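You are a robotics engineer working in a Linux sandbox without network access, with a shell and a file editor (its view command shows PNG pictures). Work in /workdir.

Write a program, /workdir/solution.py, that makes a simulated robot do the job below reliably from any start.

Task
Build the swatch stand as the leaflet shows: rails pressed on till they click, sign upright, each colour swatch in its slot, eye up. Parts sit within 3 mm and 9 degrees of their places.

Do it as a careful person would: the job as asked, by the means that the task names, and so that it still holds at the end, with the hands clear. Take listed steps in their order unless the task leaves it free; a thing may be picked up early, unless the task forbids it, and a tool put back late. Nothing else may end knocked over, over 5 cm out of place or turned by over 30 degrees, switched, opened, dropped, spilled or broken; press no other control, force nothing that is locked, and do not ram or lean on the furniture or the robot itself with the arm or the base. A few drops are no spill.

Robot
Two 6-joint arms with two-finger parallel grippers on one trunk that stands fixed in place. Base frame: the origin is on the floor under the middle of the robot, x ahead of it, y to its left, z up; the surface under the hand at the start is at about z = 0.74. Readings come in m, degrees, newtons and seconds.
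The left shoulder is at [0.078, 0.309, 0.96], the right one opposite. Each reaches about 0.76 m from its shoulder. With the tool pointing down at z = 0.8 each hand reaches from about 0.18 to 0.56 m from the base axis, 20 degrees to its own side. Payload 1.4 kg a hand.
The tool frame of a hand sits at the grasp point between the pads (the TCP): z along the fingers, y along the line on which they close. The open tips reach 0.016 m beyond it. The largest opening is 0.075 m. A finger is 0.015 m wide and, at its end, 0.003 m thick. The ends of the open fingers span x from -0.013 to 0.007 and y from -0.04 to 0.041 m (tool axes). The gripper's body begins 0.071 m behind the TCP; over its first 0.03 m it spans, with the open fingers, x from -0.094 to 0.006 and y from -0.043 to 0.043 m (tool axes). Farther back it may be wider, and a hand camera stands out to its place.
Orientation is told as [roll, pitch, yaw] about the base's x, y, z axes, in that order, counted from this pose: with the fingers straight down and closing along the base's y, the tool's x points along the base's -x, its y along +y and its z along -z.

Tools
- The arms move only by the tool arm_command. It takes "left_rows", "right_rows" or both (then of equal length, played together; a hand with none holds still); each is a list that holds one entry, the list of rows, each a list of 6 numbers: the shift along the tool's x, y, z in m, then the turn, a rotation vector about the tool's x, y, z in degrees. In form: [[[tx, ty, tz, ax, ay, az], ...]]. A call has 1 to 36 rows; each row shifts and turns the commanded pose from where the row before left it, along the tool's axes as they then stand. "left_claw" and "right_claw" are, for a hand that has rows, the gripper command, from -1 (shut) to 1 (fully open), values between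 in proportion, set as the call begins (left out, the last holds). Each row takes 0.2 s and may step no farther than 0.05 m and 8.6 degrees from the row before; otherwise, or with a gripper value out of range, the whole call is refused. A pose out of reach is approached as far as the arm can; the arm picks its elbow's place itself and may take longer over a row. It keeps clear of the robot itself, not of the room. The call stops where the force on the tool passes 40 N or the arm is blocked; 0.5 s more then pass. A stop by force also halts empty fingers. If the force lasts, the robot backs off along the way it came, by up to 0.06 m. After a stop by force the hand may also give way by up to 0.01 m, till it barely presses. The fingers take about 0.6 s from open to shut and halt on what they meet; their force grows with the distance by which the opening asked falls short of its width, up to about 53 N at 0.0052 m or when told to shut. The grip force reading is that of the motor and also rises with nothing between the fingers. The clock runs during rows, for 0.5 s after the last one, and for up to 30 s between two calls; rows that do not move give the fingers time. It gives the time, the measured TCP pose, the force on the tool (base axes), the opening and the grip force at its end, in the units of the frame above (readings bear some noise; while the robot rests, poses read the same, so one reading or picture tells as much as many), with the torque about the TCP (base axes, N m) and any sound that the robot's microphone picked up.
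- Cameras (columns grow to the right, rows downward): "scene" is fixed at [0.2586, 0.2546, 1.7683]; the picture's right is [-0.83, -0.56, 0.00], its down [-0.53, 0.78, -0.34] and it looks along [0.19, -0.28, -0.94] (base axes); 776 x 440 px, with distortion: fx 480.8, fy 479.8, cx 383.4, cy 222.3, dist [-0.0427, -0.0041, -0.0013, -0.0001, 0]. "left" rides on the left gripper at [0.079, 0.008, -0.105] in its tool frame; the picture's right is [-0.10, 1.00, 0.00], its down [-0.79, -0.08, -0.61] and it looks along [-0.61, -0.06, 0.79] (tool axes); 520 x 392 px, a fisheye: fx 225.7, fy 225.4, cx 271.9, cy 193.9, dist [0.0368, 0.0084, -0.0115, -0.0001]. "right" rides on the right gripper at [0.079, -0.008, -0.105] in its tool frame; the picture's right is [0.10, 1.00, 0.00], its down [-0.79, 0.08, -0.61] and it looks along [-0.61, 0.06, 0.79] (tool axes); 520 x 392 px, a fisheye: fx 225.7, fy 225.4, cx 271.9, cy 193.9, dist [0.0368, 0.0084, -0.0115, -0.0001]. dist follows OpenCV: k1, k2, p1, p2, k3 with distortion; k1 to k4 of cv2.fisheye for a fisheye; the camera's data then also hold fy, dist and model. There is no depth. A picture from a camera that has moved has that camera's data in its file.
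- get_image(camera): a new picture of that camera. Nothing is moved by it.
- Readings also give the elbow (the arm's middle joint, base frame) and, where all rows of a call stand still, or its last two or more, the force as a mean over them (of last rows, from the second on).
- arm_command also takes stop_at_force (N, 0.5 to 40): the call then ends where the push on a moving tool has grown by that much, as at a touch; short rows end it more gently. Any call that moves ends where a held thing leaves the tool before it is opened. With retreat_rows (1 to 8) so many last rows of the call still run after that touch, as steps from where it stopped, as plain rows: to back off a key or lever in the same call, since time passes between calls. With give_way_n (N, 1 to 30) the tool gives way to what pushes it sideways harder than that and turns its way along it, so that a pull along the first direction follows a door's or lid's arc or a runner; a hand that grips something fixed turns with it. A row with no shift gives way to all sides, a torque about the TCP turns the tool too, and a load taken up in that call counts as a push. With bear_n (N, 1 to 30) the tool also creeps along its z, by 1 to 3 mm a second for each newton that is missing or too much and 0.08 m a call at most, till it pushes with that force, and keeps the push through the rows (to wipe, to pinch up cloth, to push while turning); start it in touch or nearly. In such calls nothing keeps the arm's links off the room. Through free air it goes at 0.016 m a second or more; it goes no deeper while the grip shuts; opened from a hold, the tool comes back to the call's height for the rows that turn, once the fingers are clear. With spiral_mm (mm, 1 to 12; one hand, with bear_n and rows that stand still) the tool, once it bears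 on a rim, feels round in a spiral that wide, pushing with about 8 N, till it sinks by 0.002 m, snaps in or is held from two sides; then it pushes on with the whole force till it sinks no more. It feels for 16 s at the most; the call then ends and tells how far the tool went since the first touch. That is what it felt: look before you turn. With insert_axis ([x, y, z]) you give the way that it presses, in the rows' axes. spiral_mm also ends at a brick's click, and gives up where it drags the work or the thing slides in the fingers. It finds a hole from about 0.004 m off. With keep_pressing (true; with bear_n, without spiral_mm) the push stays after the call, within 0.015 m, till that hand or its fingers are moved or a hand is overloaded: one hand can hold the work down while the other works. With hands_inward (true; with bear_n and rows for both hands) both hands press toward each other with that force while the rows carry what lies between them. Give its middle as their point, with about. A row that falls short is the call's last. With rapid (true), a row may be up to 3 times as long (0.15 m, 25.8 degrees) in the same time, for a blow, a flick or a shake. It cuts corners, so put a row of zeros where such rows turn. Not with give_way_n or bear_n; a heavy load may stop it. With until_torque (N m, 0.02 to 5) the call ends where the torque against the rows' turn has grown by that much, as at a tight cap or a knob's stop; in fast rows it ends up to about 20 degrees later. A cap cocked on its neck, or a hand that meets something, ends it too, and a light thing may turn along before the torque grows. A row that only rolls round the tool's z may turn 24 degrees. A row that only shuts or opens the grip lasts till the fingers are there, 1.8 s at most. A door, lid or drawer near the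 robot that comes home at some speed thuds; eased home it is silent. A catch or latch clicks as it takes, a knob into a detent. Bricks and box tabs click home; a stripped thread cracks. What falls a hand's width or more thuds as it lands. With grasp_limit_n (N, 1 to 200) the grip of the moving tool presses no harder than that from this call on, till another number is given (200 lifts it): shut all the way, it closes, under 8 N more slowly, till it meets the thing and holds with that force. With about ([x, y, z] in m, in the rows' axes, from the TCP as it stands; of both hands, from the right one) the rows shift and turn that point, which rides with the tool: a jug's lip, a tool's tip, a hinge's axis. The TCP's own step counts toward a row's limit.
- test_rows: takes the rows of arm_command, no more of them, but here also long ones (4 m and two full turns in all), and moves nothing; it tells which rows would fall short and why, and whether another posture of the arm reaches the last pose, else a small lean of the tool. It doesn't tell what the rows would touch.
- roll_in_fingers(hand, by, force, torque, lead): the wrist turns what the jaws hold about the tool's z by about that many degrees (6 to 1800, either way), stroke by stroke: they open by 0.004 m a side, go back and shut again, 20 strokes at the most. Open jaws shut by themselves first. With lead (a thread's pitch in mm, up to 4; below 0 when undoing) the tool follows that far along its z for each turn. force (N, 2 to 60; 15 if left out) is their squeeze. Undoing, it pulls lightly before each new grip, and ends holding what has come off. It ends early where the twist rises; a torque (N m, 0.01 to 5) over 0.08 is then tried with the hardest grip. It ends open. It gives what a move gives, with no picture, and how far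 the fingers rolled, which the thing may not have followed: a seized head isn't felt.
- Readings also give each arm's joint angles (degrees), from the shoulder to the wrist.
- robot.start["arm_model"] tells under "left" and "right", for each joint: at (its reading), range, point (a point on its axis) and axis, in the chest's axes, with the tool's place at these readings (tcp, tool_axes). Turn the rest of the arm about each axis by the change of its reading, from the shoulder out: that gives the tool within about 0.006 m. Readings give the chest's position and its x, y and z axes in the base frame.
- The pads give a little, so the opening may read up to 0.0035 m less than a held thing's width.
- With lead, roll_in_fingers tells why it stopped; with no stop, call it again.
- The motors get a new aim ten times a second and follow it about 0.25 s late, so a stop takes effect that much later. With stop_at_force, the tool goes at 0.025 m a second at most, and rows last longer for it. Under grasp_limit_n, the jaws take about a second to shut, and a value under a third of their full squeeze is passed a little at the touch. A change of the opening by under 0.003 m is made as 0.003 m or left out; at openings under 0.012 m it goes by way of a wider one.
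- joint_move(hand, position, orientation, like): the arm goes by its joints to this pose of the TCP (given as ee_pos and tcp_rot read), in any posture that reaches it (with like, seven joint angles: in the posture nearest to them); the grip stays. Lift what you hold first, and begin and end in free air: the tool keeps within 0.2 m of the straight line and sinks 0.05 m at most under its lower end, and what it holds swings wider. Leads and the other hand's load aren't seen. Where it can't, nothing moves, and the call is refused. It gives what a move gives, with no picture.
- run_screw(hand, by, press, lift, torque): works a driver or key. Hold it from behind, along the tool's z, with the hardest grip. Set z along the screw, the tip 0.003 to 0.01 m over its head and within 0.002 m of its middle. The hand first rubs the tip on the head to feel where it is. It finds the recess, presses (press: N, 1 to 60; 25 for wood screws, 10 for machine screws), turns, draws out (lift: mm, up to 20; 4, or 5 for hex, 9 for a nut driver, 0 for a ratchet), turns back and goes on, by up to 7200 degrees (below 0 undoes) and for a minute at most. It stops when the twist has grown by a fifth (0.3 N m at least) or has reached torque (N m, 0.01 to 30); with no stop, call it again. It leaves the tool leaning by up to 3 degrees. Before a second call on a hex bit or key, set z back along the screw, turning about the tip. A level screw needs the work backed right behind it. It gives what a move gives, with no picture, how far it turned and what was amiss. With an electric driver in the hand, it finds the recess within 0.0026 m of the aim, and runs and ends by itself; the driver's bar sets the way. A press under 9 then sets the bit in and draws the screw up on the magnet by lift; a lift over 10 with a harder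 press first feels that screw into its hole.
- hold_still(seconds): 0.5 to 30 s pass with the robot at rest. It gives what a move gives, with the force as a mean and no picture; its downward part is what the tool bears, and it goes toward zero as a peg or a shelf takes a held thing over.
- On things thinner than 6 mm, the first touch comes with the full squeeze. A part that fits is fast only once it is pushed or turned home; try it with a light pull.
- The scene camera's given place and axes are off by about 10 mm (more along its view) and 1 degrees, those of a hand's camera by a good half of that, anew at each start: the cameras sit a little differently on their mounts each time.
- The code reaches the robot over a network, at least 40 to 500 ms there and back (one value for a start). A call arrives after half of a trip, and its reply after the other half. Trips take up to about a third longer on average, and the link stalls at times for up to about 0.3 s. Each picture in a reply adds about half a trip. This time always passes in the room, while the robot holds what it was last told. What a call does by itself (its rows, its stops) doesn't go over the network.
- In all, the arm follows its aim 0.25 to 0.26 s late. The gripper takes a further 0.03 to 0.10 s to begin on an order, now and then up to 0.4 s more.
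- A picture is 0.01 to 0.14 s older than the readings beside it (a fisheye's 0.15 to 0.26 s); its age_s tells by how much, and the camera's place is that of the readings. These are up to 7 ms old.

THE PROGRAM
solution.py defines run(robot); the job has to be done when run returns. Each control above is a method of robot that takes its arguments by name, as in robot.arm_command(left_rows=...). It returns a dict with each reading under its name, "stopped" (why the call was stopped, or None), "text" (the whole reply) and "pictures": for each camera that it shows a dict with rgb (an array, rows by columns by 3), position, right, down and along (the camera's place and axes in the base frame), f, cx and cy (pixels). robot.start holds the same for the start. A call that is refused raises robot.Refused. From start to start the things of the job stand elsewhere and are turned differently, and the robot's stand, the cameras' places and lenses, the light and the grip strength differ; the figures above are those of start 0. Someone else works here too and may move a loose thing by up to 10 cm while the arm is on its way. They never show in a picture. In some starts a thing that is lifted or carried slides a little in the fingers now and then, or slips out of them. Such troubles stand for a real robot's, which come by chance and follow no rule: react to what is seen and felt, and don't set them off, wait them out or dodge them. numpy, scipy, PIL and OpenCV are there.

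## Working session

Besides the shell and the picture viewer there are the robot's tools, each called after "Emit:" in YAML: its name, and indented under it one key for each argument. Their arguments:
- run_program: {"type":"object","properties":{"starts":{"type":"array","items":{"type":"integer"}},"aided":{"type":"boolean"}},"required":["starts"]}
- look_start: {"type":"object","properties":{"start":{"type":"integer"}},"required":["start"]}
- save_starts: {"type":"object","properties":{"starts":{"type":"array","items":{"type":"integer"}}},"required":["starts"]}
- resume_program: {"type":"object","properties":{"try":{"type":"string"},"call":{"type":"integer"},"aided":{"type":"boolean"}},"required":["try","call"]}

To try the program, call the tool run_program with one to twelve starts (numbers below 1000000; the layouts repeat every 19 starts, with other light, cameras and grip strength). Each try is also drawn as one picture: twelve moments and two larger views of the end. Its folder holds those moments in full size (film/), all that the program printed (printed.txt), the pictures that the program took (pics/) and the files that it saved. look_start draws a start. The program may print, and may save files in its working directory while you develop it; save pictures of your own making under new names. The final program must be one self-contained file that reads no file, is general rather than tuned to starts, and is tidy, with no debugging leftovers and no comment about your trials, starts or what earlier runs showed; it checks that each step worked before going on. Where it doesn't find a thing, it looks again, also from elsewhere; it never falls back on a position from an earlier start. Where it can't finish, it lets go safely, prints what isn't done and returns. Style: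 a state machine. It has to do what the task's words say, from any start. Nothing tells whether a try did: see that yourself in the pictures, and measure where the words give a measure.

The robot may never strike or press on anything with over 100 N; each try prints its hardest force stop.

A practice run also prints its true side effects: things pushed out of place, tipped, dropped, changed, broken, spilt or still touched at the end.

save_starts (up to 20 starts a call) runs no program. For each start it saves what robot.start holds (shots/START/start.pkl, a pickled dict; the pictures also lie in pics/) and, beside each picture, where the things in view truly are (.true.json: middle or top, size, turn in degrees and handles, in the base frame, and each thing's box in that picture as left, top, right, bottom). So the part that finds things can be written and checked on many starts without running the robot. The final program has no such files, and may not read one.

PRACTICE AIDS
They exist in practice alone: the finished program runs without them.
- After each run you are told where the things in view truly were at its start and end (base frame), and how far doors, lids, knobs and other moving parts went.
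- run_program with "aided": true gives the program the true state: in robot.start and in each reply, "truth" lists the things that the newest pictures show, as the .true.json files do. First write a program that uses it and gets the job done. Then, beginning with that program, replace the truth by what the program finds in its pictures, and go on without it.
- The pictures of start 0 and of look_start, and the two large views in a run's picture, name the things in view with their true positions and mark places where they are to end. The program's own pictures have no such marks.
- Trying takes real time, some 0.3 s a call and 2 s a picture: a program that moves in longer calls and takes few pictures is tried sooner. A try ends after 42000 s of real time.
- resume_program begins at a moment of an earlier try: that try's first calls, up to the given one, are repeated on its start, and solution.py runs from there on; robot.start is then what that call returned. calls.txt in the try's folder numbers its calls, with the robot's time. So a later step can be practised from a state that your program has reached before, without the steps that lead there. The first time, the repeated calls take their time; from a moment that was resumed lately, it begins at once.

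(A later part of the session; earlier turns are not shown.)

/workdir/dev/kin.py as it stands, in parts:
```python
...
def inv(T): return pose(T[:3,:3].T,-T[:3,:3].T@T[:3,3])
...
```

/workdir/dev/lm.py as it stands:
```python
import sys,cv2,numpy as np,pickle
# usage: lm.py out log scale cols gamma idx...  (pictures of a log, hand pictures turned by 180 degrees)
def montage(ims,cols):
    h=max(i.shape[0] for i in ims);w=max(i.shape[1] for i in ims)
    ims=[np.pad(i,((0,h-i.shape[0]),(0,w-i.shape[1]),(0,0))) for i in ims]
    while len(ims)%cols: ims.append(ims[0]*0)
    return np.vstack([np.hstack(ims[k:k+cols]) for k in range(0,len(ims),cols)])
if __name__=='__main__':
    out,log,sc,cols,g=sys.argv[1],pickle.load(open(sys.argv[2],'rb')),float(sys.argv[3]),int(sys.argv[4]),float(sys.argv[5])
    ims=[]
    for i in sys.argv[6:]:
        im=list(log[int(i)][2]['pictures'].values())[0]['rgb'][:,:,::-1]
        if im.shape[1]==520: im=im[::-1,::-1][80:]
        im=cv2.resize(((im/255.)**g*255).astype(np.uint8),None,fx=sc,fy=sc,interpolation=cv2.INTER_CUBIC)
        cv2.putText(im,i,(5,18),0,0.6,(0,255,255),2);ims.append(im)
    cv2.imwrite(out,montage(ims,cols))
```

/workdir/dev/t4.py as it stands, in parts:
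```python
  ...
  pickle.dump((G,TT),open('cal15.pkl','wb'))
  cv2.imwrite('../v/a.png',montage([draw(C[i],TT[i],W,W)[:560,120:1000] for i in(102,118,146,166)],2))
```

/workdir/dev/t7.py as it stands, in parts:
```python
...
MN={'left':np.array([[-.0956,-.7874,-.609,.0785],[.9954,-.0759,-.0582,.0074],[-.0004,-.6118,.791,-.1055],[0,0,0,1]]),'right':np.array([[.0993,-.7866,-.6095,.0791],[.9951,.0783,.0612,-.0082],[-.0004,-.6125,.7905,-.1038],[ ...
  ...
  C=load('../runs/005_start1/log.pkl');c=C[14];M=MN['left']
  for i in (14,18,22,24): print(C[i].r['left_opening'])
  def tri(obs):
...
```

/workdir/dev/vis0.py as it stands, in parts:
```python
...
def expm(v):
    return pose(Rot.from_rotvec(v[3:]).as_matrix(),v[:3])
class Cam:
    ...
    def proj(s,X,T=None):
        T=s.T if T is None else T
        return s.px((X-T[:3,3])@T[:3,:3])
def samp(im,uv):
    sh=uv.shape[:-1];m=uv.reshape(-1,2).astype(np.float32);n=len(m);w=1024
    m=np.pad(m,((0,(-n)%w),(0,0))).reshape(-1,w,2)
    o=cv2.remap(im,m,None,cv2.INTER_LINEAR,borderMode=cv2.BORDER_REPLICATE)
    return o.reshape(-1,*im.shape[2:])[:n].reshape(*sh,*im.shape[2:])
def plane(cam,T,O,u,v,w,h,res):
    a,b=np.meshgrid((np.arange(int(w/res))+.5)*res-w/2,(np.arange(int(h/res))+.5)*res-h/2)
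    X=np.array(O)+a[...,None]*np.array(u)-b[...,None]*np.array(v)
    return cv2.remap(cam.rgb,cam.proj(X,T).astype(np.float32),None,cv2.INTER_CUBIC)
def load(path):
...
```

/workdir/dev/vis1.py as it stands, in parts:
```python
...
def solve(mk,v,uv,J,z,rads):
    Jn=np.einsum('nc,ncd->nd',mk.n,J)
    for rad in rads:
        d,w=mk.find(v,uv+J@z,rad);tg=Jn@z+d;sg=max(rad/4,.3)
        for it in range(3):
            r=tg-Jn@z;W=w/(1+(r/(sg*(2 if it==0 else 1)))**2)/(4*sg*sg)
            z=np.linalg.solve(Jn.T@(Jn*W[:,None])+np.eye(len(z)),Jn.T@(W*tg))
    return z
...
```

```bash
cd /workdir/dev; cat > t8.py <<'E'
from vis0 import *
from t7 import MN
from lm import montage
from scipy.optimize import least_squares
sets=[]
for s in(1,3,4,8,12,17):
    C=load(f'../runs/005_start{s}/log.pkl')
    for h,ids in(('left',(14,16,18,20,22,24)),('right',(36,38,40,42,44,46))):
        cs=[C[i] for i in ids]
        for c in cs: c.o=c.r[h+'_opening'];del c.r
        M=inv(cs[0].tool)@cs[0].T;sets.append([h,cs,MN[h].copy()])
g=np.array([[3,0,16],[3,2.5,16],[5,5,-1],[6,6.5,-15],[4,15,-34],[2,24,-52],[-3,0,15],[-14,.3,4],[-28,.8,-9],[-44,1.5,-24]],float)/1000
SEG=[(0,1,3,0),(1,2,8,0),(2,3,8,0),(3,4,12,0),(4,5,12,0),(7,6,8,1),(8,7,10,1),(9,8,10,1)]
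def pts(g,o):
    P=[];D=[];S=[]
    for s in(1,-1):
        for a,b,n,inner in SEG:
            if inner and o<.025: continue
            t=(np.arange(n)+.5)/n
            if n==3: t=np.array([.45,.5,.55])
            X=(g[a]+t[:,None]*(g[b]-g[a])+[0,o/2,0])*[1,s,1];P.append(X);D+=[(g[b]-g[a])*[1,s,1]*s]*n
    return np.vstack(P),np.array(D)
def edges(c,M,rad):
    X,D=pts(g,c.o);uv=c.proj(X,M);t=c.proj(X+D*.01,M)-uv;t/=np.linalg.norm(t,axis=1)[:,None];n=np.stack([t[:,1],-t[:,0]],1)
    q=np.arange(-rad-1.5,rad+1.51,.5);pr=samp(c.im,uv[:,None]+q[:,None]*n[:,None]);pr=pr@np.array([.9,.4,-.5],np.float32)
    a=pr[:,4:]-pr[:,:-4];q=q[2:-2];k=a[:,1:-1].argmax(1)+1;i=np.arange(len(k));l,m,r=a[i,k-1],a[i,k],a[i,k+1]
    d=q[k]+np.clip(.25*(l-r)/np.minimum(l-2*m+r,-1e-6),-.5,.5)
    return uv+d[:,None]*n,n,np.clip(m/25,0,1)**2
for rad in(14,10,6,4,3,2,2):
    E=[[edges(c,M,rad) for c in cs] for h,cs,M in sets]
    def r1(k,gg,M): return np.concatenate([((c.proj(pts(gg,c.o)[0],M)-uv)*n).sum(1)*w for c,(uv,n,w) in zip(sets[k][1],E[k])])
    def pri(h,M): D=inv(MN[h])@M;return np.r_[D[:3,3]/.004,Rot.from_matrix(D[:3,:3]).as_rotvec()/.01]
    for it in range(4):
        N=30+6*len(sets);H=np.zeros((N,N));b=np.zeros(N);res=[]
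        for k,(h,cs,M) in enumerate(sets):
            r=r1(k,g,M);res+=list(np.abs(r[r!=0]));w=1/(1+(r/(rad/6))**2)
            J=np.array([(r1(k,g+e.reshape(-1,3)*1e-5,M)-r)/1e-5 for e in np.eye(30)]+[(r1(k,g,M@expm(e*1e-5))-r)/1e-5 for e in np.eye(6)]).T
            ix=np.r_[np.arange(30),30+6*k+np.arange(6)];H[np.ix_(ix,ix)]+=J.T@(J*w[:,None]);b[ix]-=J.T@(w*r)
            S=1/np.r_[[.004]*3,[.01]*3];ix=ix[30:];H[ix,ix]+=S*S;b[ix]-=S*pri(h,M)
        d=np.full((10,3),1e5);d[[2,4,5,6,7,8,9],2]=1e11;d[0,1]=1e11;H[np.arange(30),np.arange(30)]+=d.ravel()*(1 if rad<12 else 1e4)
        x=np.linalg.solve(H,b);g=g+x[:30].reshape(-1,3)
        for k in range(len(sets)): sets[k][2]=sets[k][2]@expm(x[30+6*k:36+6*k])
    print(rad,np.median(res))
print(g*1000)
for h,cs,M in sets: D=M@inv(MN[h]);print(h,(M-MN[h])[:3,3]*1000,np.degrees(Rot.from_matrix(D[:3,:3]).as_rotvec()),np.median(np.abs(r1([s[1] for s in sets].index(cs),g,M))).round(2))
ims=[]
for k,j in((0,0),(0,5),(3,1),(7,4)):
    c=sets[k][1][j];im=cv2.resize(c.rgb[:,:,::-1],None,fx=3,fy=3,interpolation=cv2.INTER_CUBIC)
    for p in c.proj(pts(g,c.o)[0],sets[k][2]): cv2.circle(im,tuple(((p+.5)*48-8).astype(int)),16,(0,255,0),-1,cv2.LINE_AA,4)
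    ims.append(im[450:900,390:1200])
cv2.imwrite('../v/a.png',montage(ims,2));pickle.dump((g,[(h,M) for h,cs,M in sets]),open('fing.pkl','wb'))
E
export OMP_NUM_THREADS=1 OPENBLAS_NUM_THREADS=1; time python3 t8.py
```

```text
14 0.3540801921606397
10 0.25920617772415966
6 0.23096474272495768
4 0.17239135909100023
3 0.12233842304546284
2 0.10306950985783665
2 0.10007803487464279
[[  8.32  -0.    11.62]
 [  7.41   2.58  13.83]
 [  7.26   5.37  -1.  ]
 [  7.42   7.56 -13.7 ]
 [  7.44  16.06 -34.  ]
 [  7.65  23.34 -52.  ]
 [ -2.23   0.13  15.  ]
 [-12.9    0.05   4.  ]
 [-24.1    0.54  -9.  ]
 [-38.15   1.62 -24.  ]]
left [ 3.05  1.94 -6.58] [ 0.05 -0.11  0.06] 0.09
right [2.74 1.71 4.95] [-0.02 -0.09  0.07] 0.1
left [-2.53 -4.64  5.52] [-0.43  0.11 -0.04] 0.1
right [ 10.54   2.3  -12.41] [0.68 0.13 0.18] 0.1
left [ 4.45 -0.41 -2.1 ] [ 0.72 -0.11 -0.38] 0.11
right [ 3.3  -1.61 -3.91] [-0.3   0.19  0.07] 0.11
left [-3.74  0.69 10.8 ] [ 0.23  0.21 -0.4 ] 0.1
right [-5.05 -4.51 10.29] [ 0.05 -0.46 -0.18] 0.09
left [-2.24  0.99 -3.01] [-0.17  0.37  0.24] 0.1
right [-4.11 -1.34  3.27] [-0.46 -0.05  0.24] 0.1
left [ 2.57 -0.56 -4.4 ] [ 0.21 -0.25 -0.08] 0.08
right [-9.26  7.61  8.95] [0.08 0.38 0.08] 0.09
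real	0m14.790s
user	0m14.532s
sys	0m0.196s
```

View /workdir/v/a.png

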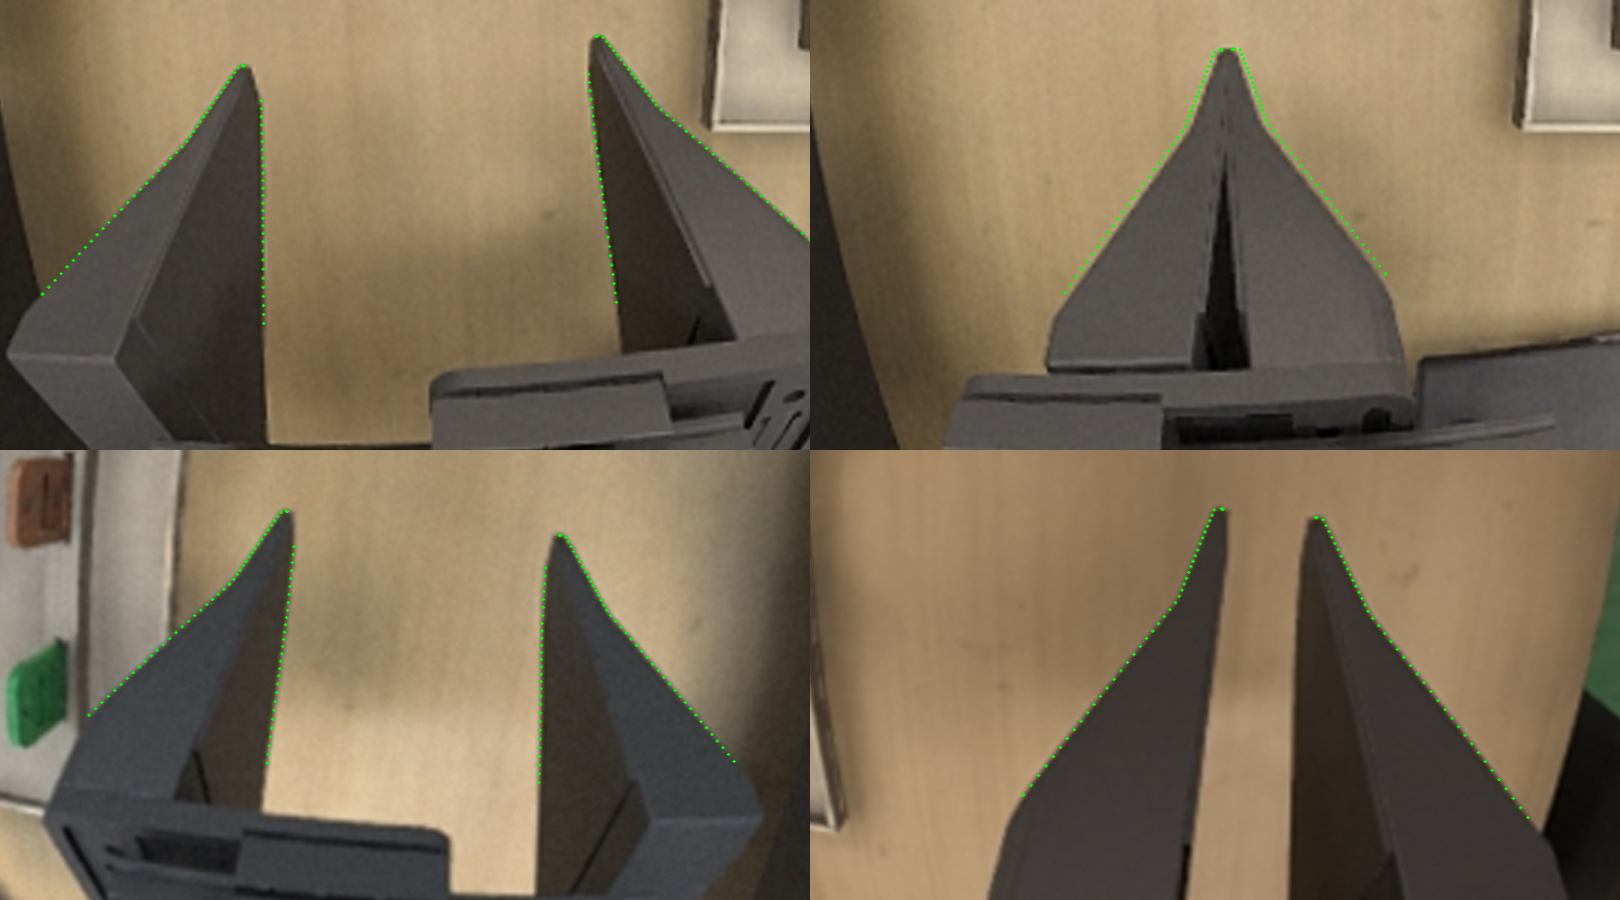

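```bash
cd /workdir/dev; export OMP_NUM_THREADS=1 OPENBLAS_NUM_THREADS=1; sed -i 's/(14,16,18,20,22,24)/(14,16,18,20,22)/; s/(36,38,40,42,44,46)/(36,38,40,42,44)/; s/((0,0),(0,5),(3,1),(7,4))/((0,0),(0,4),(3,1),(7,4))/' t8.py; python3 t8.py | sed -n '7,17p'; python3 -c "
import pickle;G,T=pickle.load(open('cal15.pkl','rb'));print({k:round(float(v*1000),2) for k,v in G.items()})"; python3 t5.py | grep -E "^(left|right)"
cat > t9.py <<'E'
from vis0 import *
from lm import montage
ims=[]
for s in(1,4,12,17):
    C=load(f'../runs/005_start{s}/log.pkl')
    for i in(2,4):
        c=C[i];im=plane(c,c.T,[.45,.3 if i==2 else -.3,.74],[0,-1,0],[1,0,0],.76,.7,.002)[:,:,::-1].copy()
        for x in(.15,.2,.25,.3,.4,.5,.6,.7): cv2.putText(im,f'-{x}',(0,int((.8-x)/.002)+4),0,.4,(0,0,255))
        ims.append(im)
cv2.imwrite('../v/a.png',montage(ims,4))
E
python3 t9.py
```

```text
2 0.08252962210948173
[[  7.81  -0.    11.44]
 [  7.19   2.62  13.63]
 [  7.12   5.35  -1.  ]
 [  7.26   7.64 -14.19]
 [  7.28  15.92 -34.  ]
 [  7.29  23.39 -52.  ]
 [ -1.37   0.17  15.  ]
 [-12.4    0.05   4.  ]
 [-23.52   0.51  -9.  ]
 [-37.55   1.58 -24.  ]]
{'px': 496.41, 'py': 6.83, 'pyaw': 38656.13, 'ph': 11.44, 'rl': 95.29, 'ry0': 69.37, 'ry1': 87.29, 'sl': 86.04, 'sy': 78.58, 'sw': 2.48, 'tx': 87.16, 'tl': 5.37, 'tw': 2.15, 'tz': 20.49, 'ty': -13.77, 'tp': 48.09, 'x0': 392.55, 'x1': 647.71, 'yh': 134.98, 'rim': 11.39, 'rw': 3.09, 'stl': 105.1, 'stw': 7.15, 'sth': 15.54, 'gl': 99.95, 'gw': 7.84, 'gh': 17.14, 'pit': 40.0, 'sll': 15.61, 'slw': 2.68, 'hx': 86.88, 'hl': 5.91, 'hw': 2.48, 'rlen': 98.96, 'rwid': 11.11, 'swl': 14.68, 'swt': 2.11, 'swh': 53.44, 'h1': 15.3, 'h2': 31.37, 'h3': 47.41, 'pl': 104.49, 'pw': 91.41, 'rh': 26.07}
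left off [ 0.64  0.02  0.37  0.98 -1.99 -2.91] mount [ 2.33 -2.38  0.27] [0.18 0.07 0.19] sag [0.   0.22 2.26 3.7  3.31 0.6 ] base [13.54  2.5  -2.52] [ 0.08 -0.39 -0.24]
right off [-0.22  0.29  0.11  0.78 -0.67 -1.07] mount [1.95 4.02 8.49] [0.45 0.15 0.18] sag [-0.   -0.14  1.07  2.08  0.01 -0.37] base [10.56 -2.75 -5.49] [-0.15 -0.45  0.27]
```

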